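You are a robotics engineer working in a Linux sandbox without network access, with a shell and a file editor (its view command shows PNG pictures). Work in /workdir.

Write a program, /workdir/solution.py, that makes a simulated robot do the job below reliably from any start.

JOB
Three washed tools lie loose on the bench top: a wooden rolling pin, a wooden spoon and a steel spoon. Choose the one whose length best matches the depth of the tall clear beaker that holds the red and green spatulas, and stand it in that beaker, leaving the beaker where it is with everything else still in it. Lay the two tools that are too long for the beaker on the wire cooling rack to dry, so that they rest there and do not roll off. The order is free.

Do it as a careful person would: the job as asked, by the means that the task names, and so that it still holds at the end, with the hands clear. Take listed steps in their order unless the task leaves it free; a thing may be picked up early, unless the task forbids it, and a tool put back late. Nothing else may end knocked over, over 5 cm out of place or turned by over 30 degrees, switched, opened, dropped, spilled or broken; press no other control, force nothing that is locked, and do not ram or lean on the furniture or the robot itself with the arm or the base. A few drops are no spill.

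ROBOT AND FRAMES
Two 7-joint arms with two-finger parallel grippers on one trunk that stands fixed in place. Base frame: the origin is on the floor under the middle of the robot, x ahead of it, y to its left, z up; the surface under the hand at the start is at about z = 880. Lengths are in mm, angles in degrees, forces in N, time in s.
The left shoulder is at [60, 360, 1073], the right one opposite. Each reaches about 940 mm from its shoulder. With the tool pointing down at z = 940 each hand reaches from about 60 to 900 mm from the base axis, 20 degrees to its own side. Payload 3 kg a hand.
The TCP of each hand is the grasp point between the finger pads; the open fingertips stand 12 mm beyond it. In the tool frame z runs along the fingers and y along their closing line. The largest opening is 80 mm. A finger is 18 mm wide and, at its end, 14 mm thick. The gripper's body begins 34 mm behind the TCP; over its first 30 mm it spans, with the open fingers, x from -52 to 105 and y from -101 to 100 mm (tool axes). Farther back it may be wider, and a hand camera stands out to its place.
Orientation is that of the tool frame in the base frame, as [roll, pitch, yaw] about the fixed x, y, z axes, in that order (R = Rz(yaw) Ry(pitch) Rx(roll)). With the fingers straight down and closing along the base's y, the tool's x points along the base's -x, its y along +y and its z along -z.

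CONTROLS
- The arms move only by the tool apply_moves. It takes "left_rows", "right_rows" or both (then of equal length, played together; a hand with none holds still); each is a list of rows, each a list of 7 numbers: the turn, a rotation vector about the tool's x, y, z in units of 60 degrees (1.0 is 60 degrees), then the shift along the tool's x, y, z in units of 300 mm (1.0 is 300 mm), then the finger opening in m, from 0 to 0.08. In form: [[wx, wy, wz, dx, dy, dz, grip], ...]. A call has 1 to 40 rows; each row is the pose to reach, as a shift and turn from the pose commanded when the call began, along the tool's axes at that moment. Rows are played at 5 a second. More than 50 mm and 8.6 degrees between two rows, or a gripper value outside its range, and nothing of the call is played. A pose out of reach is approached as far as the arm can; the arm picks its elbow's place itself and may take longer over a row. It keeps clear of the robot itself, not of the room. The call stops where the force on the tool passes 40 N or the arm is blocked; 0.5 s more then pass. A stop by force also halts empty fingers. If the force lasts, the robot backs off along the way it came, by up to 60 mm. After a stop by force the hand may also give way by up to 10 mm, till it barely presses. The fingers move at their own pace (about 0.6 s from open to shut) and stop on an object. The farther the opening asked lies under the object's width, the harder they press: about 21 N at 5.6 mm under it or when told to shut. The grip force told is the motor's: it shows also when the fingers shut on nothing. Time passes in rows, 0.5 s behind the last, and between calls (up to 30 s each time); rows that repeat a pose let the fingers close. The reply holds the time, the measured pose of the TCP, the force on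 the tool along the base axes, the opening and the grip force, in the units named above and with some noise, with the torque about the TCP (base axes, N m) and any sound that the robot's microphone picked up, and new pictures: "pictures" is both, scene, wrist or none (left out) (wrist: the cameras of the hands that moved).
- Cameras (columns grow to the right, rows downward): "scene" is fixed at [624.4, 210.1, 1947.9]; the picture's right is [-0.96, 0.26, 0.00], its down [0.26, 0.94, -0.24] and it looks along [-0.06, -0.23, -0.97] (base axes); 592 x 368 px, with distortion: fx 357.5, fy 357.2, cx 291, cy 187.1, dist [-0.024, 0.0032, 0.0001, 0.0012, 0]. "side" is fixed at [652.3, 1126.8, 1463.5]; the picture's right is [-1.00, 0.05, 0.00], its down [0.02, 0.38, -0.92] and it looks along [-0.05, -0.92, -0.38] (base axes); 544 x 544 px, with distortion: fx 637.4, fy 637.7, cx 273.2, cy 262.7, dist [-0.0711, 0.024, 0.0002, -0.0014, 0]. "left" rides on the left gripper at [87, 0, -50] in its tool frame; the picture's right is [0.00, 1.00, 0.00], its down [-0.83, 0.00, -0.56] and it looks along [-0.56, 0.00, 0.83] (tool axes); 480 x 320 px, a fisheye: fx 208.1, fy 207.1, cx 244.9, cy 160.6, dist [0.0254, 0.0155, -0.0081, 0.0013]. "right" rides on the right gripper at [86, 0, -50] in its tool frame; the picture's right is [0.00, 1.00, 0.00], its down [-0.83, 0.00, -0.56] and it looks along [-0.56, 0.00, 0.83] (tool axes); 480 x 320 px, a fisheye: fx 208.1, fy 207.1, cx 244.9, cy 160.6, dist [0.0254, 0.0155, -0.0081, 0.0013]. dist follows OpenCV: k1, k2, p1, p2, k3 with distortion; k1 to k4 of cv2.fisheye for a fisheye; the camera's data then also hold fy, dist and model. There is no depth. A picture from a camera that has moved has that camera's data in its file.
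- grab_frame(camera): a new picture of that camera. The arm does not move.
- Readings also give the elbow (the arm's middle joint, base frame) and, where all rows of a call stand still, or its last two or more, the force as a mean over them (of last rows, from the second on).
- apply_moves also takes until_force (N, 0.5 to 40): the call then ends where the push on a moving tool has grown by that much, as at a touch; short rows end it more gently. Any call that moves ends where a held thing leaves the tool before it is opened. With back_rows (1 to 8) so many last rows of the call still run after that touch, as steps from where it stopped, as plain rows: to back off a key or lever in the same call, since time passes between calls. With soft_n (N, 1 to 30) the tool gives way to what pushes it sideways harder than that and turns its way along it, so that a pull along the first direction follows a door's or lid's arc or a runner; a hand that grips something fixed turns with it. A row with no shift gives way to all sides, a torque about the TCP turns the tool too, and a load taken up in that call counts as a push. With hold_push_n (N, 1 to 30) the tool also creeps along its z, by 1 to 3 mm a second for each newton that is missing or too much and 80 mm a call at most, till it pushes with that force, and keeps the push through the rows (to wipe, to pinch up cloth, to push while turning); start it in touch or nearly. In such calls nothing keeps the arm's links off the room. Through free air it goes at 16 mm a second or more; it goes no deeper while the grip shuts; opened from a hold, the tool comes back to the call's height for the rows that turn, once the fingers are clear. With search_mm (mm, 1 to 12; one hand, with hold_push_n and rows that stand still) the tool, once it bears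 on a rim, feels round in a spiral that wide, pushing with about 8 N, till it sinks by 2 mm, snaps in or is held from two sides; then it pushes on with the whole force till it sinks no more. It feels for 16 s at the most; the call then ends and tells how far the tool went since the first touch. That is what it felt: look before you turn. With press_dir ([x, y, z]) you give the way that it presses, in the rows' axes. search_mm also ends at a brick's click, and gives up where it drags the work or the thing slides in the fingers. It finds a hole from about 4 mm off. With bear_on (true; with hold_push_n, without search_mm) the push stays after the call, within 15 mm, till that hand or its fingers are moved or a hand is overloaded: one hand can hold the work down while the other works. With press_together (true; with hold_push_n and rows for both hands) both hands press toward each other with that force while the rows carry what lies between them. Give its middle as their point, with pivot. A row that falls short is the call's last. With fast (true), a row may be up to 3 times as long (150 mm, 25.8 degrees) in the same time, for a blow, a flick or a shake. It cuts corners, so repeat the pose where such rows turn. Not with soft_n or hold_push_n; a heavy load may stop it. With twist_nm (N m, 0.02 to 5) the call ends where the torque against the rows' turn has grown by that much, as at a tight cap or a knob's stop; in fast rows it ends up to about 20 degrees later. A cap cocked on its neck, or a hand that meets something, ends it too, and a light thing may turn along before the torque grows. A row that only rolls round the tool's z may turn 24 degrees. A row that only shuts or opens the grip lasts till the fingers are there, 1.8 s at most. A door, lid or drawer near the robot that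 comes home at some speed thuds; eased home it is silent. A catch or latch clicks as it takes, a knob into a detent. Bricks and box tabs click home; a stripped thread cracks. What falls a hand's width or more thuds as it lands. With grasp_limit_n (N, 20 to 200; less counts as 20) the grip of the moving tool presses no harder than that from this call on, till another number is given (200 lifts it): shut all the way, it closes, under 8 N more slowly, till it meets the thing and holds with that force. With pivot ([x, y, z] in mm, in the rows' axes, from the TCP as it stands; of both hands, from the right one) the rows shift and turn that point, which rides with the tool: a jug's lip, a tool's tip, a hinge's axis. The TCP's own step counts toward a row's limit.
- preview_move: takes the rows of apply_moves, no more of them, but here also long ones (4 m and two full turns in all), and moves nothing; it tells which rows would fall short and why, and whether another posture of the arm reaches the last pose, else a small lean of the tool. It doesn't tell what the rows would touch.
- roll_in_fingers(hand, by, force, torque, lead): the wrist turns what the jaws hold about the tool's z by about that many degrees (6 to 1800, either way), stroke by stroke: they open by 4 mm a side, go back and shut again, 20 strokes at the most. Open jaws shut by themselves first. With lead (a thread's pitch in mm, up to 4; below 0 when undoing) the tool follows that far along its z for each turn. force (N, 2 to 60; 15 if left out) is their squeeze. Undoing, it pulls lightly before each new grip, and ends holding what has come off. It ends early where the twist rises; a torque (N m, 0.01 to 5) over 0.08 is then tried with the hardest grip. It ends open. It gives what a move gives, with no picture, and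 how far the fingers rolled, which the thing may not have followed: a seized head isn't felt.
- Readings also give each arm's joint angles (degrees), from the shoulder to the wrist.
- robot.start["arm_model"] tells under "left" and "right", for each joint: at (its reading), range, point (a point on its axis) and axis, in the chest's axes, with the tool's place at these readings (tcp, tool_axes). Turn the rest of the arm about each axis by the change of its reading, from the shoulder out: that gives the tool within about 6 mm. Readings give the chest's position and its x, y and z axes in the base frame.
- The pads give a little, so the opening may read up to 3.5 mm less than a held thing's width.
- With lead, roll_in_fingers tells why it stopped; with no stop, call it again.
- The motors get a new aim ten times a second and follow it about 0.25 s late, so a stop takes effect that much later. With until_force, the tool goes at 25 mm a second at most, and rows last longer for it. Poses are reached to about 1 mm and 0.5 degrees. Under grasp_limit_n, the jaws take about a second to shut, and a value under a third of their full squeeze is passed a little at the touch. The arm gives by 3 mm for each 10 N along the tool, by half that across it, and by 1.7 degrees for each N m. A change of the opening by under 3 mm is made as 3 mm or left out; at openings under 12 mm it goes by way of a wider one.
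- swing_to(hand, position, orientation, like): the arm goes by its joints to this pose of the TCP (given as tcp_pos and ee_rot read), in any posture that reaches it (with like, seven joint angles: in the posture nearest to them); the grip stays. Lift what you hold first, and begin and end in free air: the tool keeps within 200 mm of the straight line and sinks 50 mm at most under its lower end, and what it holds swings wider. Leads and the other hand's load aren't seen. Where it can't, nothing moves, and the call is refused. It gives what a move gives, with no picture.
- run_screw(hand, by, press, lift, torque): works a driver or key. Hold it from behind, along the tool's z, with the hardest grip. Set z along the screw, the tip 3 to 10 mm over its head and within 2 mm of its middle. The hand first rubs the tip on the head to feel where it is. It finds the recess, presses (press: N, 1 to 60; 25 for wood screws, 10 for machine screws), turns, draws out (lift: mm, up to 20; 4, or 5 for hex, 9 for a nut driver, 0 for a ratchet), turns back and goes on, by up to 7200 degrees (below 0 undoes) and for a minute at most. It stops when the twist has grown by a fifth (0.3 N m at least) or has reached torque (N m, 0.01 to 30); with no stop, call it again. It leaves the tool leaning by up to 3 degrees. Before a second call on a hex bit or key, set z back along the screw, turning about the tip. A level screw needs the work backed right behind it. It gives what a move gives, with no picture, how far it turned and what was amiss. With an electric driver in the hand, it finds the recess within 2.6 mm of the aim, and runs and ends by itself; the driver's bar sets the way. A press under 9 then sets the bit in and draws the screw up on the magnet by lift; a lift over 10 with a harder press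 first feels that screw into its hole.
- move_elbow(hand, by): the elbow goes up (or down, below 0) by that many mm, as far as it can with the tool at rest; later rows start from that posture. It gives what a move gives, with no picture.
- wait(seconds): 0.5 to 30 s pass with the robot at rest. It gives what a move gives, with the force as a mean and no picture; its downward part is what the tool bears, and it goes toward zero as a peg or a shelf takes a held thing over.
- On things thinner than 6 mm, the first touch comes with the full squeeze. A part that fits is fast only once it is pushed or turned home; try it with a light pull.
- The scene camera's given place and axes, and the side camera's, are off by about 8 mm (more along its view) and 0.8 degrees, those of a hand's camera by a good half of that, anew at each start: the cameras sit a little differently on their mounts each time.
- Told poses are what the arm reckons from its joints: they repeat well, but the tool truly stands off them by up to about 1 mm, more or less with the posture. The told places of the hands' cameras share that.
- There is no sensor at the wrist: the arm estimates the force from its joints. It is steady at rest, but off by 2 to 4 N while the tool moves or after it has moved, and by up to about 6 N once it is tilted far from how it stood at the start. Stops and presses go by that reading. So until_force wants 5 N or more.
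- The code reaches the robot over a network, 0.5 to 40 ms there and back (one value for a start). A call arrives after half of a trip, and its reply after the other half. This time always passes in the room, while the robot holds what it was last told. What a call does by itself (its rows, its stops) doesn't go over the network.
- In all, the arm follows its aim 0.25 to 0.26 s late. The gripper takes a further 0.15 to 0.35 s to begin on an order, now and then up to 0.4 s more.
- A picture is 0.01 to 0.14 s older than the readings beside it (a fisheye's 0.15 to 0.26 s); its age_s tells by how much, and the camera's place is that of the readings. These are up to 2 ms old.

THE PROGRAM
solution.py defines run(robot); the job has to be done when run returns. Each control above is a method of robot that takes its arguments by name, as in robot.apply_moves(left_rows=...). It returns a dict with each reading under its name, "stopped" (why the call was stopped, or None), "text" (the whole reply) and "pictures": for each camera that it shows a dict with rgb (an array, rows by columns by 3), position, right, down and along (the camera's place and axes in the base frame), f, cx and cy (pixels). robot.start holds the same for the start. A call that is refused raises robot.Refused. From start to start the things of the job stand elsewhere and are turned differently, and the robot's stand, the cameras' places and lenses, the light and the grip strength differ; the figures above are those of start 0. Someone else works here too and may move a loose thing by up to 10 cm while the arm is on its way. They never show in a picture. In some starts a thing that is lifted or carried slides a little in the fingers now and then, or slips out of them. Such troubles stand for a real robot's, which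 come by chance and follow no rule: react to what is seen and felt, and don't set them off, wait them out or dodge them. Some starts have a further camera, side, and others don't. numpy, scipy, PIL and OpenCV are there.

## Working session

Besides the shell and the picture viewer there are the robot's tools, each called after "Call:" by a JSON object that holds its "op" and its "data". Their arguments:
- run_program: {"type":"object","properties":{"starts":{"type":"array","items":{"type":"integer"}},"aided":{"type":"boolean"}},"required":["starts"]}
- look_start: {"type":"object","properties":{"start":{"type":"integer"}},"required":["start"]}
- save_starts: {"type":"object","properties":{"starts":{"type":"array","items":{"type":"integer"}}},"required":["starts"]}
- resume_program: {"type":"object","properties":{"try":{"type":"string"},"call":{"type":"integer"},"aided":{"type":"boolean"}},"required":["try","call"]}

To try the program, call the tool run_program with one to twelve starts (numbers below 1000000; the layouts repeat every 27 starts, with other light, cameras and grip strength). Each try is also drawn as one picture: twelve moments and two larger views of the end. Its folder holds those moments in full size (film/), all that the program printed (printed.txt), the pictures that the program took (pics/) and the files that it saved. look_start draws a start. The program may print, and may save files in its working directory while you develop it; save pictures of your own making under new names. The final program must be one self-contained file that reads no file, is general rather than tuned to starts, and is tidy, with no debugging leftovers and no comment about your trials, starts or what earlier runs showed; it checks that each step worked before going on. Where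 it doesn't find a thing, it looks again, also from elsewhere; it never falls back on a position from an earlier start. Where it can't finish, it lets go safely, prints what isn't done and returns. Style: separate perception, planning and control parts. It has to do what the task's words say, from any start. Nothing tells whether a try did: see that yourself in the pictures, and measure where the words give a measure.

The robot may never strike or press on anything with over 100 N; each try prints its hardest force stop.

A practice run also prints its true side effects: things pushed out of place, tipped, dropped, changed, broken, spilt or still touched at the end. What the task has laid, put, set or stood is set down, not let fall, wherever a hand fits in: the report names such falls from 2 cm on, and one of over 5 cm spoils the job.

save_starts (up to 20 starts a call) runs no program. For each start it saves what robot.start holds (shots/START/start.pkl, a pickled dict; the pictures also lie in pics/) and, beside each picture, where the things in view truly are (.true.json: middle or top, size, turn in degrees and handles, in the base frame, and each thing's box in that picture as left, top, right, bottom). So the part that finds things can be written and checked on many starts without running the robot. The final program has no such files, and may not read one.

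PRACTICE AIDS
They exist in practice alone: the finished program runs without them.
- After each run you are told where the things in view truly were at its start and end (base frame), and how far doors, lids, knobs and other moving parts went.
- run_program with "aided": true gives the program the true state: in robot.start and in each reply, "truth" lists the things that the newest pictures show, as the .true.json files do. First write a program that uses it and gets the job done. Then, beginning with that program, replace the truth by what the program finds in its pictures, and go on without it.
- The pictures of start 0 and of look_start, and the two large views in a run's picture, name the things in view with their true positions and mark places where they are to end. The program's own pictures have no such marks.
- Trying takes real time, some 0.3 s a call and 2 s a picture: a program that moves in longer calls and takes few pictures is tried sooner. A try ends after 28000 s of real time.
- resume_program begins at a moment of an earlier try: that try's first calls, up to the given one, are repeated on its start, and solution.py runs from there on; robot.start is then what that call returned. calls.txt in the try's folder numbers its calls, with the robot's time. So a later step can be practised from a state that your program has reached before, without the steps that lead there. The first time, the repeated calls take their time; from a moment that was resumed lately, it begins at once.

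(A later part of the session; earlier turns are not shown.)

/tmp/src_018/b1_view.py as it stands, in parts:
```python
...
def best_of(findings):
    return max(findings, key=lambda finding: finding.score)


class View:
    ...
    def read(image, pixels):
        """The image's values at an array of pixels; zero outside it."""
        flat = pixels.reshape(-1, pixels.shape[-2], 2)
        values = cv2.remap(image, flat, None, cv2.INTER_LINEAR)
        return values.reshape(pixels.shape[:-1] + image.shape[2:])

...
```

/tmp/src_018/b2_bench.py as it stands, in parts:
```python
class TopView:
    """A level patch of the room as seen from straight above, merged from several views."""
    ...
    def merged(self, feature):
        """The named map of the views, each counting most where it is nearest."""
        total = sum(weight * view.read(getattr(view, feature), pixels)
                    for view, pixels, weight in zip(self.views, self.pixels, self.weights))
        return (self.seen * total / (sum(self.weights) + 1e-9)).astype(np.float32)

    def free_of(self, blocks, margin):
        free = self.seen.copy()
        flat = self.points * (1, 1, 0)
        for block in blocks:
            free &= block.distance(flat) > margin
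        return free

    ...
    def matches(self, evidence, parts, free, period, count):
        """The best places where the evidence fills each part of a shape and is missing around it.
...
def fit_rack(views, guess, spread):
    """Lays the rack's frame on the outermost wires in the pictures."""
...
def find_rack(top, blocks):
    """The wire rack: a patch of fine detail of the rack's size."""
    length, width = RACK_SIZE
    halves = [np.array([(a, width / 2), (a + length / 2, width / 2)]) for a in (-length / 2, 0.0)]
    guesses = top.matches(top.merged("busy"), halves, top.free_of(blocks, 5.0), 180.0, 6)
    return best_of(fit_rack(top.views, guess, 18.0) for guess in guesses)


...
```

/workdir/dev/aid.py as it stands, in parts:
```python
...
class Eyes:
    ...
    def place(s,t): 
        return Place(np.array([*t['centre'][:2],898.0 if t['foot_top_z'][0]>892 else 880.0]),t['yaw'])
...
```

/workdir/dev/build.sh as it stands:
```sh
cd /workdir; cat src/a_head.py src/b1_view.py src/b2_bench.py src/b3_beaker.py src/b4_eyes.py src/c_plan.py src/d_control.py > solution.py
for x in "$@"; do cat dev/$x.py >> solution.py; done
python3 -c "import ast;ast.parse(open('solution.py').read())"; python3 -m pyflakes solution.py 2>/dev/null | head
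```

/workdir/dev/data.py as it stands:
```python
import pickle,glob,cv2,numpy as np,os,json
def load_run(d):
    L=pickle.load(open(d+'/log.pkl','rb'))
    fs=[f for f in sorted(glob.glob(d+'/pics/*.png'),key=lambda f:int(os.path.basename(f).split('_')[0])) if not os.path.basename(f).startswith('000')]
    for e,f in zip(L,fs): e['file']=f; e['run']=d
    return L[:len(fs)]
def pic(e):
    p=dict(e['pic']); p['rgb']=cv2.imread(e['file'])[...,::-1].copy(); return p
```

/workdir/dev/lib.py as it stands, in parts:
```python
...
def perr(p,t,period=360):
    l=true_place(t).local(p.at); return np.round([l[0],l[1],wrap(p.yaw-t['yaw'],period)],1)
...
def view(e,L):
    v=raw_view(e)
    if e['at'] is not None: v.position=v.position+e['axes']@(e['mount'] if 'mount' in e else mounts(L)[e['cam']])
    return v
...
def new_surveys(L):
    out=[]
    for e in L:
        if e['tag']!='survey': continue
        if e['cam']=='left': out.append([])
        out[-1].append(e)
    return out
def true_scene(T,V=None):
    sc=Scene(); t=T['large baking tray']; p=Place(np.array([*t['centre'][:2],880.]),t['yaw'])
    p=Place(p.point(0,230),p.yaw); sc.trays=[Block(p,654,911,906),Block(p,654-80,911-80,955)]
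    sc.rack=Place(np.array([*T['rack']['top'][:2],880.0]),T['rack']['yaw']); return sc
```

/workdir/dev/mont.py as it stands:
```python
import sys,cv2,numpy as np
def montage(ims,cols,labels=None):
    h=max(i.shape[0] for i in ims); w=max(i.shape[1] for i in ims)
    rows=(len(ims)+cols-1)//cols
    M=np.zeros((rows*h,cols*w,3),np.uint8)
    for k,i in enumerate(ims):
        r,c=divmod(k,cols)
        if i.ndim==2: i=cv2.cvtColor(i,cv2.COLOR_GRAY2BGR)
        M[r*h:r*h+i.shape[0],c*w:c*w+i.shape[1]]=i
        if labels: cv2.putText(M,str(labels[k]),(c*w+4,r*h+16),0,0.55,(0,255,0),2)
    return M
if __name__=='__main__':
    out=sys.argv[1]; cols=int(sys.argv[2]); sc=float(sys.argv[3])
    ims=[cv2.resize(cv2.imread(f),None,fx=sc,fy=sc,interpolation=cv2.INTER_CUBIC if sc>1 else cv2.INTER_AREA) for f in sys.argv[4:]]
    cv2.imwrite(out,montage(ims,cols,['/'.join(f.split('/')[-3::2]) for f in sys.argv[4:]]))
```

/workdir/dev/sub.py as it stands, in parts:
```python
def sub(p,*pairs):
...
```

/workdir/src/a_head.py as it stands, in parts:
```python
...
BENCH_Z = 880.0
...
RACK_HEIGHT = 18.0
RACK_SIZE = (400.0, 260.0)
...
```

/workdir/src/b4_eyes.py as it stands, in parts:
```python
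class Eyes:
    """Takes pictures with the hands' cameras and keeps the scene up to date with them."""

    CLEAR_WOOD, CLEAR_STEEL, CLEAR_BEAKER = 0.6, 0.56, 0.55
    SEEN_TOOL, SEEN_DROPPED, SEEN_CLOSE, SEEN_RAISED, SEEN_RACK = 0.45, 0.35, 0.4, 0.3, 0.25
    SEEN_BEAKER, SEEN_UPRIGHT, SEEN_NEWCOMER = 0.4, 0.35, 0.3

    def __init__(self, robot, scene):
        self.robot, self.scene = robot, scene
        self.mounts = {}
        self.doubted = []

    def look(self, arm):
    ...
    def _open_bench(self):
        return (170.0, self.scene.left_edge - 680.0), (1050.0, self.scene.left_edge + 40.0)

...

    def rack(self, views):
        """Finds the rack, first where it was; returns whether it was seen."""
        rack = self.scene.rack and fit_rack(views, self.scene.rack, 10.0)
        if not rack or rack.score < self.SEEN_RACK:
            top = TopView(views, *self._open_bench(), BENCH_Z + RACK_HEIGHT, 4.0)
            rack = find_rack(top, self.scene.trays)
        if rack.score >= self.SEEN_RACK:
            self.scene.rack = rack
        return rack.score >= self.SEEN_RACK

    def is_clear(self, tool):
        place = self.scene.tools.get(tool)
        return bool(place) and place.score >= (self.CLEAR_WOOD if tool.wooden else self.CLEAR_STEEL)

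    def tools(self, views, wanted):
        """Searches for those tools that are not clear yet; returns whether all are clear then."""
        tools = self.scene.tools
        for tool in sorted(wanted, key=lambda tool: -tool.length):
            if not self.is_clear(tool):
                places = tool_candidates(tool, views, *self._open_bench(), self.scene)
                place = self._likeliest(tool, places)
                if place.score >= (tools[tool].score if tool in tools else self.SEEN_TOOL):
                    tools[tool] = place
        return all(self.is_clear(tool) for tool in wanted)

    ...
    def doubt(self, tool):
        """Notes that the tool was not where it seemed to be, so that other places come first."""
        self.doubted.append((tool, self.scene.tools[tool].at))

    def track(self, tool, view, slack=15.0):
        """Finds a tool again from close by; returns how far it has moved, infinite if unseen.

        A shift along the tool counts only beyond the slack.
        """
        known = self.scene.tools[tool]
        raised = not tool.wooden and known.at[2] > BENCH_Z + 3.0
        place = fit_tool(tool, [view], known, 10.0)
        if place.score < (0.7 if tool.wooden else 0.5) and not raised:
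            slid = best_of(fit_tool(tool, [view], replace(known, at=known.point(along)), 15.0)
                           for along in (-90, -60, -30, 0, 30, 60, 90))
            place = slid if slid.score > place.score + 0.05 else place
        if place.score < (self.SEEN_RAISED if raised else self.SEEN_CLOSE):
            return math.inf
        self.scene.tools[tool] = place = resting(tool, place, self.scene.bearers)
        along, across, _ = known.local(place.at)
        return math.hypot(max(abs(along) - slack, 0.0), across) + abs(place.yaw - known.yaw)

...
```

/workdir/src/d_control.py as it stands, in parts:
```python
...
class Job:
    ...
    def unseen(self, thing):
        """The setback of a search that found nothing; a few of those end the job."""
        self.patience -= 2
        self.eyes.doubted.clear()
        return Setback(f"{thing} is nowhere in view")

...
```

```bash
cd /workdir; python3 dev/rep.py 019; cat dev/tr.sh; grep -h -E " E (tools|track|dropped)| G | X " runs/019_start43/trace.txt | cut -c1-230 | head -30
```

```text
40 spot0.63 bk35.4/0.68[-1.3,-2.3] bk34.2/0.63[-1.0,-2.0] T? Gr6.1 up0.55 Gl2.6 up0.93 new0.57 Gr55.1 dn14 Gr9.9 dn14 X0
41 spot0.64 bk37.2/0.71[0.0,1.1] bk38.9/0.58[-0.7,0.5] Gr5.5 up0.56 Gl2.6 up0.90 new0.26 new0.84 Gr55.2 dn15 Gr10.1 dn14 X4
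42 spot0.70 bk36.1/0.70[1.0,-1.7] bk32.8/0.66[-0.3,-1.8] T? ste~8.2 Gr5.7 up0.54 Gl2.4 up0.94 low4 new0.55 Gr55.3 dn15 woo~5.6 Gr9.9 dn15 X0
43 spot0.65 bk35.4/0.71[3.0,0.4] bk34.9/0.63[-1.5,-1.6] T? ste~inf ste~inf ste~inf ste~inf T? T? T? T? T? T? T? Gr5.8 up0.70 Gl2.8 up0.94 new0.36 Gr55.2 dn18 Gr9.7 dn13 X0
44 spot0.63 bk34.9/0.62[2.9,0.6] bk34.1/0.56[-0.1,-0.9] T? T? T? T? T? T? T? Gr5.5 dn14 T? Gr5.7 up0.62 Gl2.4 up0.92 new0.03 new0.65 Gr55.2 dn15 Gr9.9 dn15 X6
45 spot0.67 bk36.5/0.71[-0.4,-0.0] bk34.2/0.62[1.7,0.4] T? Gr5.8 dn15 ste~5.9 Gr5.8 T? ste~15.8 Gr5.8 up0.66 Gl5.8 up0.94 new0.45 rol~7.6 Gr55.1 dn14 woo~6.6 Gr10.8 woo~5.3 Gr10.1 dn13 X7
46 spot0.64 bk35.9/0.70[1.5,-0.9] bk35.3/0.61[-0.4,-1.4] Gr6.6 dn13 R? Gr6.0 up0.57 Gl2.4 up0.93 low5 new0.45 Gr55.2 dn14 R? R? R? R? R? Gr9.9 dn14 R? R? R? R? X4
48 spot0.65 bk37.3/0.70[-0.2,-1.4] bk39.1/0.62[-0.4,-1.5] Gr5.7 up0.54 Gl2.6 up0.94 new0.06 new0.70 Gr55.3 dn14 Gr10.4 dn14 X0
49 spot0.65 bk35.5/0.69[0.0,-0.1] bk35.1/0.60[-0.2,-0.4] T? Gr6.1 dn19 T? ste~5.3 Gr5.6 up0.69 Gl2.9 up0.94 new0.04 new0.51 rol~7.7 rol~12.8 rol~11.5 Gr55.4 dn14 Gr10.1 dn14 X4
50 spot0.59 bk36.8/0.70[-0.1,0.8] bk36.9/0.60[1.8,0.8] T? Gr6.0 up0.62 Gl2.4 up0.94 new0.55 rol~14.4 rol~13.7 Gr55.6 dn15 Gr10.3 dn14 X0
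51 spot0.66 bk38.7/0.71[-1.1,0.9] bk39.0/0.65[0.5,0.6] Gr5.8 Gr5.5 Gr5.5 Gr55.2 dn14 Gr9.9 woo~40.2 woo~25.6 Gr10.1 Gr5.5 up0.56 Gl2.8 up0.95 new0.58 X5
52 spot0.58 bk35.9/0.68[0.8,-1.2] bk32.8/0.59[0.6,-1.4] T? ste~5.8 Gr5.6 up0.61 Gl2.6 up0.97 new0.62 Gr55.4 dn14 Gr10.0 dn15 X0
# usage: tr.sh run t0 t1 [width]
awk -v a=$2 -v b=$3 '$1>=a && $1<=b' /workdir/runs/$1/trace.txt | sed 's/, /,/g; s/stopped in row//; s/the force on the tool changed by as much.*/TOUCH/; s/ cpu.*//' | { if [ -z "$Q" ]; then sed 's/ q \[[^]]*\]//'; else cat; fi; } | cut -c1-${4:-200}
22.9 E tools False rol [450, -304, 880] yaw 90 p 0 s 0.84 err [0.9, -4.9, 0.3] | woo [254, -179, 880] yaw 102 p 0 s 0.70 err [-1.4, 3.9, 0.0] | ste [447, -1, 880] yaw 269 p 0 s 0.54 err [5.6, -3.1, -0.8] cpu 8.5
35.4 E tools True rol [450, -304, 880] yaw 90 p 0 s 0.84 err [0.9, -4.9, 0.3] | woo [254, -179, 880] yaw 102 p 0 s 0.70 err [-1.4, 3.9, 0.0] | ste [447, 2, 880] yaw 269 p 0 s 0.57 err [3.0, -2.6, -1.4] cpu 3.7
43.0 E track ste moved 3.3 [450, 1, 880] yaw 269 p 0 s 0.64 err [3.9, -0.2, -0.5] cpu 0.2
44.5 E track ste moved inf [450, 1, 880] yaw 269 p 0 s 0.64 err [-7.1, -63.9, -8.5] cpu 1.1
48.0 E track ste moved inf [450, 1, 880] yaw 269 p 0 s 0.64 err [-10.1, -75.6, -9.5] cpu 1.0
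50.1 E track ste moved inf [450, 1, 880] yaw 269 p 0 s 0.64 err [-10.1, -75.6, -9.5] cpu 1.1
52.2 E track ste moved inf [450, 1, 880] yaw 269 p 0 s 0.64 err [-10.1, -75.6, -9.5] cpu 1.0
64.7 E tools False rol [450, -303, 880] yaw 90 p 0 s 0.87 err [0.0, -5.3, 0.2] | woo [254, -179, 880] yaw 102 p 0 s 0.70 err [-1.3, 4.5, -0.0] | ste [523, -2, 880] yaw 279 p 0 s 0.51 err [4.2, -3.3, -0.4] cpu 6.8
73.4 E tools False rol [450, -303, 880] yaw 90 p 0 s 0.87 err [0.0, -5.3, 0.2] | woo [254, -179, 880] yaw 102 p 0 s 0.70 err [-1.3, 4.5, -0.0] | ste [522, 1, 880] yaw 277 p 0 s 0.54 err [1.2, -3.8, -1.6] cpu 2.6
78.3 E tools False rol [450, -303, 880] yaw 90 p 0 s 0.87 err [0.0, -5.3, 0.2] | woo [254, -179, 880] yaw 102 p 0 s 0.70 err [-1.3, 4.5, -0.0] | ste [522, 1, 880] yaw 277 p 0 s 0.54 err [1.2, -3.8, -1.6] cpu 3.9
85.1 E tools False rol [450, -303, 880] yaw 90 p 0 s 0.87 err [0.0, -5.3, 0.2] | woo [254, -179, 880] yaw 102 p 0 s 0.70 err [-1.3, 4.5, -0.0] | ste [522, 1, 880] yaw 277 p 0 s 0.54 err [1.2, -3.8, -1.6] cpu 4.5
93.4 E tools False rol [450, -303, 880] yaw 90 p 0 s 0.87 err [0.0, -5.3, 0.2] | woo [254, -179, 880] yaw 102 p 0 s 0.70 err [-1.3, 4.5, -0.0] | ste [522, 1, 880] yaw 277 p 0 s 0.54 err [1.2, -3.8, -1.6] cpu 3.6
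99.9 E tools False rol [450, -303, 880] yaw 90 p 0 s 0.87 err [0.0, -5.3, 0.2] | woo [254, -179, 880] yaw 102 p 0 s 0.70 err [-1.3, 4.5, -0.0] | ste [522, 1, 880] yaw 277 p 0 s 0.54 err [1.2, -3.8, -1.6] cpu 3.7
99.9 E tools False rol [450, -303, 880] yaw 90 p 0 s 0.87 err [0.0, -5.3, 0.2] | woo [254, -179, 880] yaw 102 p 0 s 0.70 err [-1.3, 4.5, -0.0] | ste [522, 1, 880] yaw 277 p 0 s 0.54 err [1.2, -3.8, -1.6] cpu 4.7
112.6 E track ste moved 3.9 [525, 0, 880] yaw 279 p 0 s 0.61 err [2.9, -1.4, -0.2] cpu 0.2
114.1 E track ste moved 1.2 [524, 1, 880] yaw 279 p 0 s 0.65 err [1.9, -2.4, 0.0] cpu 0.1
120.3 G r 0.0 w 5.8
135.9 G l 0.0 w 2.8
137.6 G r 30.0 w 29.8
160.2 G l 14.0 w 13.7
184.8 E tools True rol [453, -303, 880] yaw 91 p 0 s 0.86 err [0.0, -2.2, 0.8] | woo [256, -182, 880] yaw 102 p 0 s 0.69 err [-4.3, 2.9, 0.4] cpu 7.9
196.8 E track rol moved 1.7 [454, -305, 880] yaw 90 p 0 s 0.84 err [1.9, -1.2, 0.0] cpu 0.3
198.9 E track rol moved 0.3 [454, -305, 880] yaw 90 p 0 s 0.57 err [1.6, -1.3, 0.2] cpu 1.7
208.8 G r 0.0 w 55.2
223.9 G r 68.0 w 68.2
236.2 E tools True rol [684, -286, 898] yaw 107 p 0 s 0.78 err [-1.1, -3.0, -0.0] | woo [254, -180, 880] yaw 102 p 0 s 0.70 err [-2.2, 4.3, 0.0] cpu 8.9
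249.6 E track woo moved 2.2 [256, -179, 880] yaw 102 p 0 s 0.86 err [-1.3, 2.1, 0.0] cpu 0.2
251.8 E track woo moved 0.7 [258, -183, 880] yaw 102 p 0 s 0.87 err [-5.9, 1.7, 0.4] cpu 0.2
258.3 G r 0.0 w 9.7
272.9 G r 25.0 w 24.7
```

```bash
cd /workdir; for s in 44 46 51; do echo == $s; grep -h -E " E (tools|track|dropped)| G " runs/019_start$s/trace.txt | cut -c1-215 ; done | head -150
```

```text
== 44
22.1 E tools False rol [526, -406, 880] yaw 174 p 0 s 0.81 err [-3.1, 2.3, -0.8] | woo [385, -181, 880] yaw 339 p 0 s 0.86 err [-2.2, -1.6, 0.4] | ste [309, 50, 880] yaw 12 p 0 s 0.51 err [-2.8, -2.1, 1.3] cpu 6.5
31.7 E tools False rol [526, -406, 880] yaw 174 p 0 s 0.81 err [-3.1, 2.3, -0.8] | woo [385, -181, 880] yaw 339 p 0 s 0.86 err [-2.2, -1.6, 0.4] | ste [309, 50, 880] yaw 12 p 0 s 0.51 err [-2.8, -2.1, 1.3] cpu 2.1
36.0 E tools False rol [526, -406, 880] yaw 174 p 0 s 0.81 err [-3.1, 2.3, -0.8] | woo [385, -181, 880] yaw 339 p 0 s 0.86 err [-2.2, -1.6, 0.4] | ste [309, 50, 880] yaw 12 p 0 s 0.51 err [-2.8, -2.1, 1.3] cpu 2.6
41.2 E tools False rol [526, -406, 880] yaw 174 p 0 s 0.81 err [-3.1, 2.3, -0.8] | woo [385, -181, 880] yaw 339 p 0 s 0.86 err [-2.2, -1.6, 0.4] | ste [309, 50, 880] yaw 12 p 0 s 0.51 err [-2.8, -2.1, 1.3] cpu 4.9
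50.1 E tools False rol [526, -406, 880] yaw 174 p 0 s 0.81 err [-3.1, 2.3, -0.8] | woo [385, -181, 880] yaw 339 p 0 s 0.86 err [-2.2, -1.6, 0.4] | ste [309, 50, 880] yaw 12 p 0 s 0.51 err [-2.8, -2.1, 1.3] cpu 6.0
59.5 E tools False rol [526, -406, 880] yaw 174 p 0 s 0.81 err [-3.1, 2.3, -0.8] | woo [385, -181, 880] yaw 339 p 0 s 0.86 err [-2.2, -1.6, 0.4] | ste [309, 50, 880] yaw 12 p 0 s 0.51 err [-2.8, -2.1, 1.3] cpu 4.5
59.5 E tools False rol [526, -406, 880] yaw 174 p 0 s 0.81 err [-3.1, 2.3, -0.8] | woo [385, -181, 880] yaw 339 p 0 s 0.86 err [-2.2, -1.6, 0.4] | ste [309, 50, 880] yaw 12 p 0 s 0.51 err [-2.8, -2.1, 1.3] cpu 4.7
73.3 E track ste moved 2.2 [312, 52, 880] yaw 11 p 0 s 0.63 err [0.8, -1.0, 0.1] cpu 0.2
75.5 E track ste moved 0.7 [312, 52, 880] yaw 11 p 0 s 0.62 err [0.5, -0.6, 0.4] cpu 0.1
82.1 G r 0.0 w 5.5
92.3 G r 22.0 w 21.6
103.4 E tools False rol [524, -405, 880] yaw 174 p 0 s 0.82 err [-1.0, 1.9, -0.8] | woo [386, -180, 880] yaw 339 p 0 s 0.86 err [-1.6, -1.1, 0.4] | ste [518, -53, 880] yaw 336 p 0 s 0.54 err [1.7, -1.8, -1.0] cpu 6.
111.7 E tools True rol [524, -405, 880] yaw 174 p 0 s 0.82 err [-1.0, 1.9, -0.8] | woo [386, -180, 880] yaw 339 p 0 s 0.86 err [-1.6, -1.1, 0.4] | ste [518, -56, 880] yaw 337 p 0 s 0.61 err [2.8, -4.4, 0.4] cpu 3.3
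121.5 E track ste moved 4.5 [521, -53, 880] yaw 337 p 0 s 0.69 err [4.5, -0.2, 0.1] cpu 0.1
123.3 E track ste moved 1.6 [519, -53, 880] yaw 337 p 0 s 0.68 err [3.0, -1.2, -0.4] cpu 0.2
129.9 G r 0.0 w 5.7
147.0 G l 0.0 w 2.4
148.8 G r 30.0 w 29.7
171.5 G l 14.0 w 14.3
198.3 E tools True rol [524, -406, 880] yaw 174 p 0 s 0.82 err [-1.4, 2.4, -0.9] | woo [387, -180, 880] yaw 340 p 0 s 0.86 err [-0.6, -0.6, 0.5] cpu 9.3
211.0 E track rol moved 2.6 [520, -404, 880] yaw 175 p 0 s 0.59 err [2.7, 0.7, 0.1] cpu 2.5
215.1 E track rol moved 1.0 [521, -403, 880] yaw 175 p 0 s 0.60 err [2.2, -0.2, 0.1] cpu 2.5
226.1 G r 0.0 w 55.2
247.1 G r 68.0 w 68.2
259.6 E tools True rol [852, -131, 898] yaw 88 p 0 s 0.73 err [-0.6, -2.0, 0.3] | woo [387, -180, 880] yaw 340 p 0 s 0.86 err [-0.8, -0.8, 0.5] cpu 9.4
276.2 E track woo moved 0.4 [387, -180, 880] yaw 339 p 0 s 0.87 err [-0.5, -0.4, 0.5] cpu 0.2
278.9 E track woo moved 0.1 [385, -179, 880] yaw 340 p 0 s 0.87 err [-3.0, -0.5, 0.5] cpu 0.2
285.5 G r 0.0 w 9.9
299.2 G r 25.0 w 24.6
311.9 E tools True rol [853, -131, 898] yaw 88 p 0 s 0.75 err [-0.7, -1.4, 0.4] | woo [762, -132, 898] yaw 269 p 0 s 0.85 err [0.5, -0.7, 0.8] cpu 6.6
== 46
21.2 E tools True rol [361, -284, 880] yaw 1 p 0 s 0.82 err [5.1, -3.9, 0.2] | woo [469, -6, 880] yaw 104 p 0 s 0.89 err [-0.4, 2.7, -0.3] | ste [285, -26, 880] yaw 56 p 0 s 0.70 err [0.6, 3.1, 1.9] cpu 8.5
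35.6 E track ste moved 4.1 [285, -29, 880] yaw 54 p 0 s 0.55 err [-2.0, 1.2, -0.4] cpu 0.2
37.8 E track ste moved 1.9 [287, -29, 880] yaw 54 p 0 s 0.59 err [-1.0, -0.4, -0.0] cpu 0.2
44.0 G r 0.0 w 6.6
61.9 G r 22.0 w 22.5
76.3 E tools True rol [363, -285, 880] yaw 1 p 0 s 0.82 err [3.3, -3.1, 0.4] | woo [470, -5, 880] yaw 104 p 0 s 0.92 err [0.5, 2.1, -0.2] | ste [363, -117, 880] yaw 344 p 0 s 0.64 err [0.9, 0.9, 0.4] cpu 11.6
94.3 E track ste moved 1.8 [366, -120, 880] yaw 344 p 0 s 0.72 err [4.6, -0.3, -0.2] cpu 0.1
96.1 E track ste moved 0.7 [365, -119, 880] yaw 344 p 0 s 0.68 err [3.4, 0.1, -0.4] cpu 0.2
102.3 G r 0.0 w 6.0
119.8 G l 0.0 w 2.4
121.5 G r 30.0 w 30.0
143.7 G l 14.0 w 14.4
168.7 E tools True rol [362, -284, 880] yaw 1 p 0 s 0.82 err [4.2, -4.0, 0.1] | woo [470, -6, 880] yaw 104 p 0 s 0.89 err [-0.7, 2.3, -0.2] cpu 9.8
182.2 E track rol moved 3.1 [363, -287, 880] yaw 1 p 0 s 0.86 err [3.2, -1.0, 0.2] cpu 0.2
183.9 E track rol moved 0.3 [364, -287, 880] yaw 1 p 0 s 0.59 err [1.9, -0.8, 0.2] cpu 2.3
194.1 G r 0.0 w 55.2
217.9 G r 68.0 w 68.7
256.7 E tools True rol [859, -102, 898] yaw 93 p 0 s 0.73 err [-1.8, -4.9, -0.2] | woo [469, -5, 880] yaw 104 p 0 s 0.92 err [1.1, 2.5, -0.0] cpu 14.0
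275.7 E track woo moved 1.8 [472, -9, 880] yaw 104 p 0 s 0.89 err [-4.3, 0.9, -0.2] cpu 0.2
277.8 E track woo moved 1.7 [475, -12, 880] yaw 104 p 0 s 0.85 err [-7.6, -0.7, -0.1] cpu 0.3
284.2 G r 0.0 w 9.9
297.4 G r 25.0 w 24.9
334.9 E tools True rol [859, -103, 898] yaw 93 p 0 s 0.74 err [-0.9, -5.1, -0.4] | woo [767, -111, 898] yaw 93 p 0 s 0.82 err [-0.4, 4.0, 0.0] cpu 16.9
== 51
22.7 E tools True rol [522, -454, 880] yaw 169 p 0 s 0.83 err [0.5, 0.3, 0.6] | woo [315, -144, 880] yaw 121 p 0 s 0.83 err [-2.1, 1.4, -0.5] | ste [577, -134, 880] yaw 269 p 0 s 0.60 err [-1.1, 1.9, 1.2] cpu 6.7
34.3 E track ste moved 2.5 [577, -137, 880] yaw 267 p 0 s 0.66 err [2.0, 2.5, -0.9] cpu 0.1
35.8 E track ste moved 2.1 [576, -137, 880] yaw 268 p 0 s 0.63 err [1.7, 0.9, -0.4] cpu 0.1
42.3 G r 0.0 w 5.8
57.2 E tools True rol [523, -455, 880] yaw 169 p 0 s 0.83 err [0.1, 1.2, 0.6] | woo [315, -144, 880] yaw 121 p 0 s 0.82 err [-2.7, 1.4, -0.7] | ste [585, -106, 880] yaw 261 p 0 s 0.66 err [3.0, 1.0, 1.7] cpu 8.2
69.1 E track ste moved 1.1 [586, -106, 880] yaw 260 p 0 s 0.70 err [2.2, 1.7, 1.2] cpu 0.2
70.7 E track ste moved 0.3 [586, -105, 880] yaw 260 p 0 s 0.71 err [1.4, 1.7, 1.1] cpu 0.2
77.3 G r 0.0 w 5.5
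90.4 E tools True rol [522, -455, 880] yaw 169 p 0 s 0.83 err [0.7, 0.8, 0.6] | woo [315, -144, 880] yaw 121 p 0 s 0.83 err [-2.7, 1.2, -0.6] | ste [542, -34, 880] yaw 282 p 0 s 0.59 err [4.8, 2.8, 1.7] cpu 6.9
101.3 E track ste moved 1.4 [540, -31, 880] yaw 281 p 0 s 0.62 err [1.3, 2.1, 0.9] cpu 0.2
102.9 E track ste moved 2.2 [540, -29, 880] yaw 283 p 0 s 0.61 err [-0.2, 2.0, 3.0] cpu 0.2
109.3 G r 0.0 w 5.5
127.6 E tools True rol [522, -455, 880] yaw 168 p 0 s 0.83 err [0.9, 0.8, 0.5] | woo [316, -144, 880] yaw 121 p 0 s 0.82 err [-2.7, 0.8, -0.6] | ste [555, -37, 880] yaw 284 p 0 s 0.57 err [8.4, 1.0, 0.1] cpu 9.3
140.3 E track rol moved 1.0 [521, -453, 880] yaw 168 p 0 s 0.82 err [1.6, -0.2, 0.5] cpu 0.2
142.1 E track rol moved 0.5 [521, -454, 880] yaw 168 p 0 s 0.59 err [1.6, 0.2, 0.3] cpu 1.9
152.1 G r 0.0 w 55.2
171.0 G r 68.0 w 68.3
183.3 E tools True rol [800, -166, 898] yaw 90 p 0 s 0.76 err [-0.3, -1.4, 0.3] | woo [315, -143, 880] yaw 122 p 0 s 0.82 err [-2.0, 1.3, -0.5] | ste [555, -37, 880] yaw 284 p 0 s 0.57 err [8.3, 0.7, -0.4] cpu 12.5
201.9 E track woo moved 2.8 [317, -142, 880] yaw 121 p 0 s 0.85 err [-2.4, -1.3, -0.7] cpu 0.3
205.2 E track woo moved 0.5 [319, -145, 880] yaw 121 p 0 s 0.83 err [-5.7, -0.9, -0.5] cpu 0.3
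211.7 G r 0.0 w 9.9
228.9 E tools True rol [799, -166, 898] yaw 90 p 0 s 0.78 err [0.4, -1.9, 0.3] | woo [408, -152, 880] yaw 123 p 0 s 0.89 err [-2.1, 1.3, -0.2] | ste [554, -37, 880] yaw 284 p 0 s 0.57 err [8.6, 0.4, 0.3] cpu 9.8
245.2 E track woo moved 3.8 [411, -150, 880] yaw 122 p 0 s 0.85 err [-2.9, -2.0, -0.6] cpu 0.3
248.2 E track woo moved 40.2 [434, -200, 880] yaw 123 p 0 s 0.83 err [21.5, -3.7, -0.3] cpu 1.1
252.9 E track woo moved 25.6 [452, -236, 880] yaw 123 p 0 s 0.84 err [-0.8, -1.2, -0.2] cpu 1.4
257.0 E track woo moved 0.9 [454, -237, 880] yaw 123 p 0 s 0.85 err [-2.7, -1.9, -0.1] cpu 0.2
260.7 E track woo moved 0.6 [454, -238, 880] yaw 123 p 0 s 0.87 err [-3.5, -1.5, 0.1] cpu 0.2
267.4 G r 0.0 w 10.1
289.2 E tools True rol [799, -167, 898] yaw 90 p 0 s 0.77 err [0.7, -2.1, 0.3] | woo [701, -170, 898] yaw 92 p 0 s 0.88 err [-0.6, 0.2, -0.0] | ste [555, -37, 880] yaw 284 p 0 s 0.57 err [8.5, 1.2, 0.0] cpu 9.1
302.4 E track ste moved 0.5 [554, -32, 880] yaw 284 p 0 s 0.60 err [3.1, 1.4, 0.3] cpu 0.2
304.2 E track ste moved 1.5 [555, -29, 880] yaw 285 p 0 s 0.65 err [0.9, 2.3, 0.9] cpu 0.2
310.6 G r 0.0 w 5.5
326.8 G l 0.0 w 2.8
329.3 G r 30.0 w 29.4
352.6 G l 14.0 w 13.6
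376.9 E tools True rol [799, -167, 898] yaw 90 p 0 s 0.79 err [0.9, -2.0, 0.4] | woo [701, -170, 898] yaw 92 p 0 s 0.87 err [-1.3, -0.2, 0.1] cpu 8.8
```

```bash
cd /workdir; for d in runs/019_*; do echo $d $(grep " E rack" $d/trace.txt | sed 's/.*E rack \(.\).* s \([0-9.]*\) .*/\1\2/'); done; sh dev/tr.sh 019_start45 140 200 170 | grep -v " X " | head -50
```

```text
runs/019_start40 T0.35 T0.35 T0.35 T0.30 T0.30
runs/019_start41 T0.30 T0.30 T0.27 T0.29
runs/019_start42 T0.32 T0.33 T0.34 T0.31 T0.30
runs/019_start43 T0.38 T0.41 T0.39 T0.42 T0.39 T0.38 T0.40 T0.42 T0.41 T0.35 T0.35
runs/019_start44 T0.27 T0.29 T0.28 T0.28 T0.31 T0.33 T0.32 T0.32 T0.33 T0.28 T0.27
runs/019_start45 T0.29 T0.31 T0.30 T0.29 T0.32 T0.30 T0.27 T0.26 T0.29
runs/019_start46 T0.26 F0.26 T0.26 T0.26 F0.26 F0.26 F0.26 F0.26 F0.26 T0.26 F0.26 F0.26 F0.26 F0.26 T0.26
runs/019_start48 T0.36 T0.32 T0.31 T0.30
runs/019_start49 T0.33 T0.35 T0.35 T0.37 T0.35 T0.35 T0.33
runs/019_start50 T0.37 T0.37 T0.36 T0.33 T0.33
runs/019_start51 T0.34 T0.34 T0.33 T0.33 T0.29 T0.30 T0.31 T0.29
runs/019_start52 T0.34 T0.36 T0.35 T0.32 T0.31
140.9 M hand_over l [418,-111,1271] 0 52 0 e [0,0,1] F [0,-3,0] w 43.9 
142.2 M hand_over l [477,-111,1195] 0 52 0 e [0,-1,0] F [-1,-3,1] w 43.9 
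142.2 L 24 l hand_over
142.2 E upright top [0.0,33.5,98.6] tip [0.0,-23.1,-90.4] facing -1 s 0.66
144.6 M hand_over l [520,-87,1160] 0 52 0 e [0,0,0] F [0,-4,2] w 43.9 
146.3 G l 0.0 w 5.8
148.5 G r 30.0 w 30.2
150.0 M hand_over r [520,-160,1080] 90 90 0 e [2,-4,1] F [3,2,2] w 30.2 
151.3 M hand_over r [520,-230,1140] 90 90 0 e [-1,0,0] F [2,2,2] w 30.2 
154.4 M stand_in_beaker l [776,225,1217] 34 42 0 e [1,0,-1] F [2,-4,2] w 2.2 
154.4 L 25 l stand_in_beaker
154.4 E beaker_in_place True [891.7,303.4,1051.9] r 54.1 az 34.2 s 0.62 err [1.7,0.4]
156.5 M lower_into_beaker l [861,270,1250] 34 63 0 e [0,-1,1] F [2,-5,2] w 2.2 
156.5 L 26 l lower_into_beaker
156.5 E upright top [-3.2,-1.7,18.7] tip [36.6,3.9,-166.9] facing -1 s 0.94
158.0 M lower_into_beaker l [861,270,1238] 34 63 2 e [0,0,-1] F [1,-5,2] w 2.2 
169.1 M lower_into_beaker l [875,288,1056] 34 57 2 e [-1,0,0] F [2,-5,0] w 2.2 
170.8 G l 14.0 w 14.4
172.9 M withdraw_left l [834,258,1099] 34 57 2 e [0,0,-1] F [2,-5,1] w 14.4 
175.8 M withdraw_left l [560,330,1270] 0 10 0 e [0,-2,1] F [1,-2,1] w 79.6 
180.1 M withdraw_right r [450,-260,1220] 0 -10 0 e [0,0,0] F [1,0,1] w 30.2 
182.4 M look_into_beaker l [776,225,1217] 34 42 0 e [0,0,-1] F [2,-4,2] w 79.6 
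183.7 M look_into_beaker l [789,229,1103] 37 55 0 e [0,-1,-1] F [1,-5,1] w 79.6 
183.7 L 27 l look_into_beaker
183.7 E newcomer True 0.45
185.1 M look_into_beaker l [776,225,1217] 34 42 0 e [0,0,1] F [1,-4,1] w 79.6 
187.2 M go_home l [560,330,1270] 0 10 0 e [0,0,1] F [0,-1,0] w 79.6 
189.1 S l [560,330,1270] [9,-16,-5,110,-2,76,5] w 79.6
190.6 M go_home r [335,-170,1260] 0 -4 0 e [0,0,0] F [1,-1,2] w 79.6 
192.4 S r [335,-170,1260] [3,-40,19,124,14,98,19] w 79.6
192.4 L 28 l overlook
192.4 L 29 r overlook
194.9 M overlook r [680,-170,1230] 0 2 0 e [0,-2,-2] F [0,0,0] w 79.6 
194.9 L 30 r overlook
194.9 E rack True [749,-312,880] yaw 90 p 0 s 0.30 err [-0.4,5.9,0.6]
194.9 E tools True rol [505,-336,880] yaw 91 p 0 s 0.81 err [-0.5,-5.4,0.3] | woo [290,-212,880] yaw 276 p 0 s 0.91 err [1.2,-4.7,1.0]
```

View /workdir/runs/019_start46/film.png

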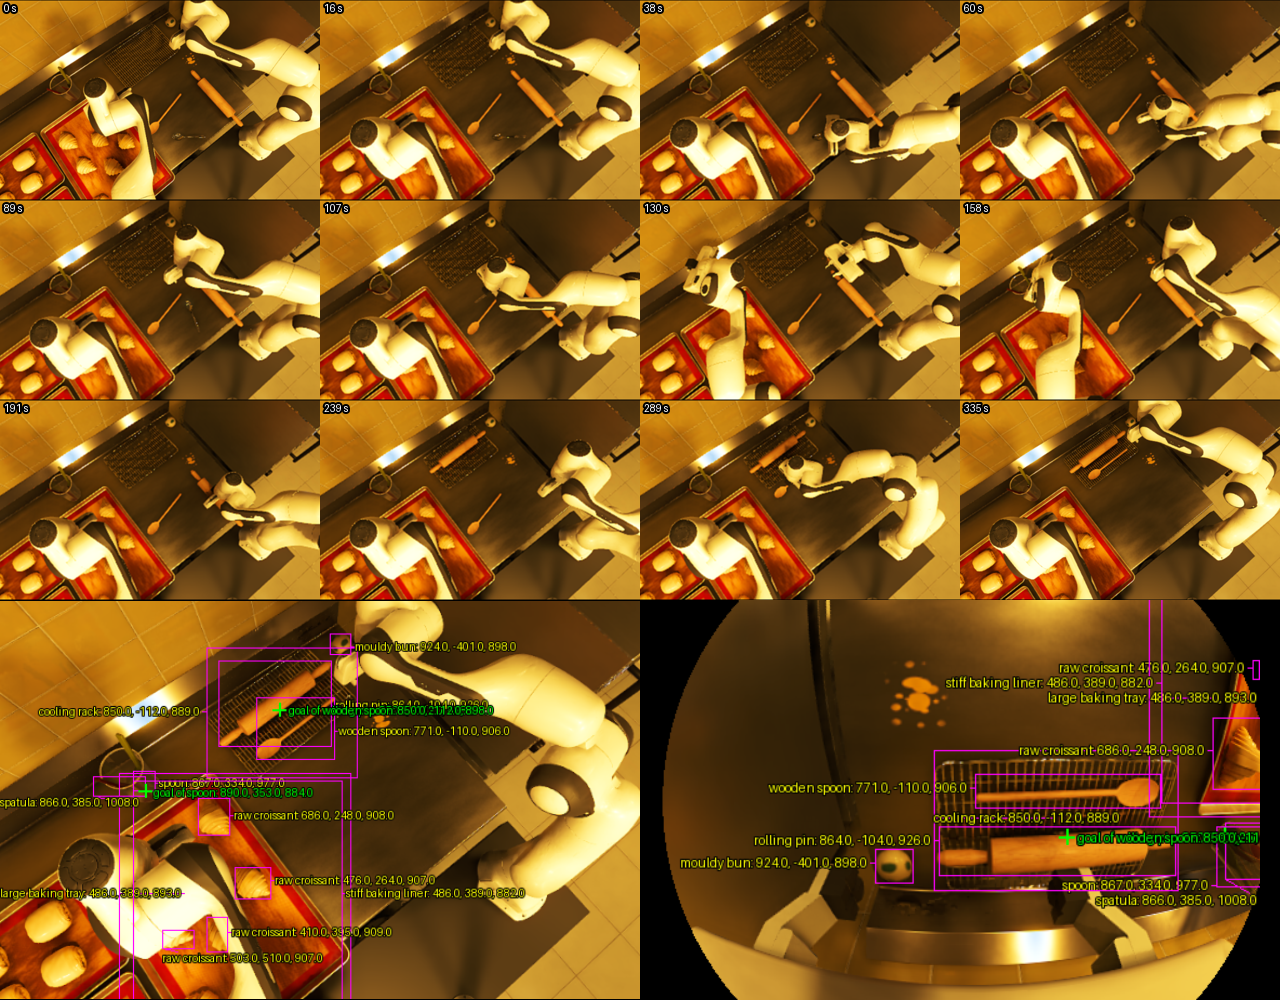

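```bash
cd /workdir; sed -n 20,80p dev/lib.py; cat > dev/evr.py <<'E'
exec(open('/workdir/dev/lib.py').read())
for r in _s.argv[1:]:
  for d in sorted(_g.glob('/workdir/runs/'+r)):
    L=load_run(d); S=[s for s in new_surveys(L) if len(s)>=3]
    out=[]
    for s in (S[0],S[-1]):
        sc=true_scene(s[-1]['T']); V=[view(e,L) for e in s[:3]]; e=sc.left_edge
        top=TopView(V,(170,e-680),(1050,e+40),BENCH_Z+RACK_HEIGHT,4.0)
        length,width=RACK_SIZE
        halves=[np.array([(a,width/2),(a+length/2,width/2)]) for a in(-length/2,0.0)]
        G=top.matches(top.merged('busy'),halves,top.free_of(sc.trays,5.0),180.0,6)
        F=[fit_rack(V,g,18.0) for g in G]; t=s[-1]['T']['rack']
        good=[f.score for f in F if np.abs(perr(f,t,180)).max()<12]; bad=[(f.score,perr(f,t,180).round().tolist()) for f in F if np.abs(perr(f,t,180)).max()>=12]
        out.append('true %.2f false %s'%(max(good,default=-1),'%.2f %s'%max(bad) if bad else '-'))
    print(d[-11:],' || '.join(out),flush=True)
E
(timeout 570 python3 dev/evr.py '019_*' > /tmp/r1.txt 2>&1 &) ; timeout 570 python3 dev/evr.py '014_*' '015_*' > /tmp/r2.txt 2>&1; cat /tmp/r1.txt /tmp/r2.txt
```

```text
        for side in('left','right'):
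            E=[e for e in L if e['cam']==side and e['width']>79][:2]
            _M[d][side]=mount_error(raw_view(E[0]))
    return _M[d]
def view(e,L):
    v=raw_view(e)
    if e['at'] is not None: v.position=v.position+e['axes']@(e['mount'] if 'mount' in e else mounts(L)[e['cam']])
    return v
def surveys(L):
    I=[i for i,e in enumerate(L) if e['tag']=='survey' and e['cam']=='scene']
    return [L[i-3:i+1] for i in I]
def draw_top(top,places):
    im=np.dstack([sum(w*v.read(v.rgb,p)[...,c] for v,p,w in zip(top.views,top.pixels,top.weights))/(sum(top.weights)+1e-9) for c in(2,1,0)]).astype(np.uint8).copy()
    for P,col in places:
        cv2.polylines(im,[((np.array(P)[:,:2]-top.low)/top.step)[:,::-1].round().astype(np.int32)],True,col,1)
    return im
def box(p,l,w): return [p.point(a*l/2,b*w/2) for a,b in((1,1),(-1,1),(-1,-1),(1,-1))]
def outl(t,p): return [p.point(a,h) for a,h,_ in t.profile]+[p.point(a,-h) for a,h,_ in t.profile[::-1]]
RUNS=sorted(_g.glob('/workdir/runs/008*')+_g.glob('/workdir/runs/009_start[125]')+_g.glob('/workdir/runs/010*'))
def new_surveys(L):
    out=[]
    for e in L:
        if e['tag']!='survey': continue
        if e['cam']=='left': out.append([])
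        out[-1].append(e)
    return out
def true_scene(T,V=None):
    sc=Scene(); t=T['large baking tray']; p=Place(np.array([*t['centre'][:2],880.]),t['yaw'])
    p=Place(p.point(0,230),p.yaw); sc.trays=[Block(p,654,911,906),Block(p,654-80,911-80,955)]
    sc.rack=Place(np.array([*T['rack']['top'][:2],880.0]),T['rack']['yaw']); return sc
019_start40 true 0.34 false 0.20 [1.0, 61.0, 0.0] || true 0.30 false 0.15 [-77.0, 57.0, -90.0]
019_start41 true 0.30 false 0.22 [76.0, -4.0, -1.0] || true 0.29 false 0.20 [75.0, -3.0, -1.0]
019_start42 true 0.32 false 0.21 [-48.0, -6.0, -0.0] || true 0.30 false 0.15 [71.0, 57.0, 90.0]
019_start43 true 0.38 false 0.24 [38.0, -2.0, -0.0] || true 0.35 false 0.21 [-84.0, -2.0, -0.0]
019_start44 true 0.31 false 0.22 [0.0, -16.0, -0.0] || true 0.27 false 0.14 [95.0, 50.0, 82.0]
019_start45 true 0.29 false 0.23 [24.0, 8.0, 0.0] || true 0.29 false 0.20 [86.0, 6.0, -0.0]
019_start46 true 0.26 false 0.20 [2.0, -25.0, -1.0] || true 0.24 false 0.15 [-0.0, 111.0, 3.0]
019_start48 true 0.36 false 0.23 [48.0, 3.0, -1.0] || true 0.29 false 0.19 [109.0, 3.0, -0.0]
019_start49 true 0.33 false 0.24 [51.0, -5.0, 0.0] || true 0.33 false 0.20 [113.0, -6.0, -0.0]
019_start50 true 0.36 false 0.25 [48.0, -0.0, -0.0] || true 0.33 false 0.20 [111.0, -1.0, -1.0]
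019_start51 true 0.34 false 0.17 [83.0, 68.0, -90.0] || true 0.29 false 0.15 [87.0, 65.0, 88.0]
019_start52 true 0.35 false 0.21 [-0.0, 89.0, -0.0] || true 0.31 false 0.13 [-79.0, 21.0, -88.0]
/014_start1 true 0.38 false 0.28 [-49.0, -12.0, 0.0] || true 0.35 false 0.19 [81.0, 62.0, 90.0]
/014_start2 true 0.44 false 0.27 [66.0, 4.0, -0.0] || true 0.41 false 0.25 [114.0, 4.0, -0.0]
/014_start3 true 0.40 false 0.29 [-22.0, 0.0, 1.0] || true 0.37 false 0.23 [1.0, -122.0, 3.0]
/014_start4 true 0.37 false 0.20 [85.0, 58.0, 90.0] || true 0.37 false 0.23 [-94.0, -4.0, 0.0]
/014_start5 true 0.30 false 0.21 [78.0, -62.0, -87.0] || true 0.29 false 0.16 [-5.0, 103.0, 4.0]
/014_start6 true 0.34 false 0.19 [-76.0, 57.0, -90.0] || true 0.32 false 0.17 [72.0, 58.0, 90.0]
/014_start7 true 0.26 false 0.24 [0.0, -14.0, -1.0] || true 0.22 false 0.09 [100.0, 43.0, 80.0]
/014_start8 true 0.36 false 0.22 [81.0, 66.0, -90.0] || true 0.32 false 0.16 [-87.0, 62.0, -87.0]
015_start10 true 0.39 false 0.30 [39.0, 0.0, 0.0] || true 0.37 false 0.28 [50.0, 0.0, 0.0]
015_start11 true 0.28 false 0.22 [93.0, 9.0, -3.0] || true 0.28 false 0.24 [100.0, 6.0, 1.0]
015_start12 true 0.37 false 0.27 [-20.0, 2.0, -0.0] || true 0.34 false 0.23 [51.0, 2.0, -0.0]
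/015_start2 true 0.40 false 0.25 [65.0, 3.0, -0.0] || true 0.39 false 0.25 [117.0, 4.0, 0.0]
015_start20 true 0.37 false 0.28 [99.0, -0.0, -0.0] || true 0.36 false 0.27 [100.0, 0.0, -0.0]
/015_start4 true 0.35 false 0.30 [-44.0, -4.0, 0.0] || true 0.32 false 0.15 [-112.0, 66.0, -90.0]
/015_start6 true 0.34 false 0.17 [-75.0, 26.0, 90.0] || true 0.29 false 0.15 [-72.0, 57.0, 88.0]
/015_start9 true 0.32 false 0.24 [-45.0, -8.0, 0.0] || true 0.28 false 0.16 [-112.0, 13.0, -90.0]
```

```bash
cd /workdir; python3 - <<'E'
import sys; sys.path.insert(0,'dev')
from sub import sub
sub('src/b4_eyes.py',
 ("0.45, 0.35, 0.4, 0.3, 0.25","0.45, 0.35, 0.4, 0.3, 0.18"),
 ("        self.doubted = []\n","        self.doubted, self.lenience = [], 0.0\n"),
 (("    def rack(self","    def is_clear"),'''    def rack(self, views):
        """Finds the rack, where it was or anywhere else; returns whether it was seen."""
        top = TopView(views, *self._open_bench(), BENCH_Z + RACK_HEIGHT, 4.0)
        rack = find_rack(top, self.scene.trays)
        if self.scene.rack:
            rack = best_of([fit_rack(views, self.scene.rack, 10.0), rack])
        seen = rack.score >= self.SEEN_RACK - self.lenience
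        if seen:
            self.scene.rack = rack
        return seen

'''),
 ("""                if place.score >= (tools[tool].score if tool in tools else self.SEEN_TOOL):
""","""                least = tools[tool].score if tool in tools else self.SEEN_TOOL - self.lenience
                if place.score >= least:
"""),
 ("    def track(self",'''    def widen_search(self):
        """Lets fainter findings count from now on, and those that were in doubt."""
        self.doubted, self.lenience = [], self.lenience + 0.05

    def track(self'''))
sub('src/d_control.py',("self.eyes.doubted.clear()","self.eyes.widen_search()"))
E
sh dev/build.sh log; awk 'length>100' src/*.py; grep -h -E "left the tool" runs/01[2-9]*/trace.txt | awk '{print $3,$4}' | sort | uniq -c; grep -h "slipped" runs/01[2-9]*/printed.txt | sort | uniq -c
```

```text
      8 carry r
     11 hand_over r
      2 stand_in_beaker l
```

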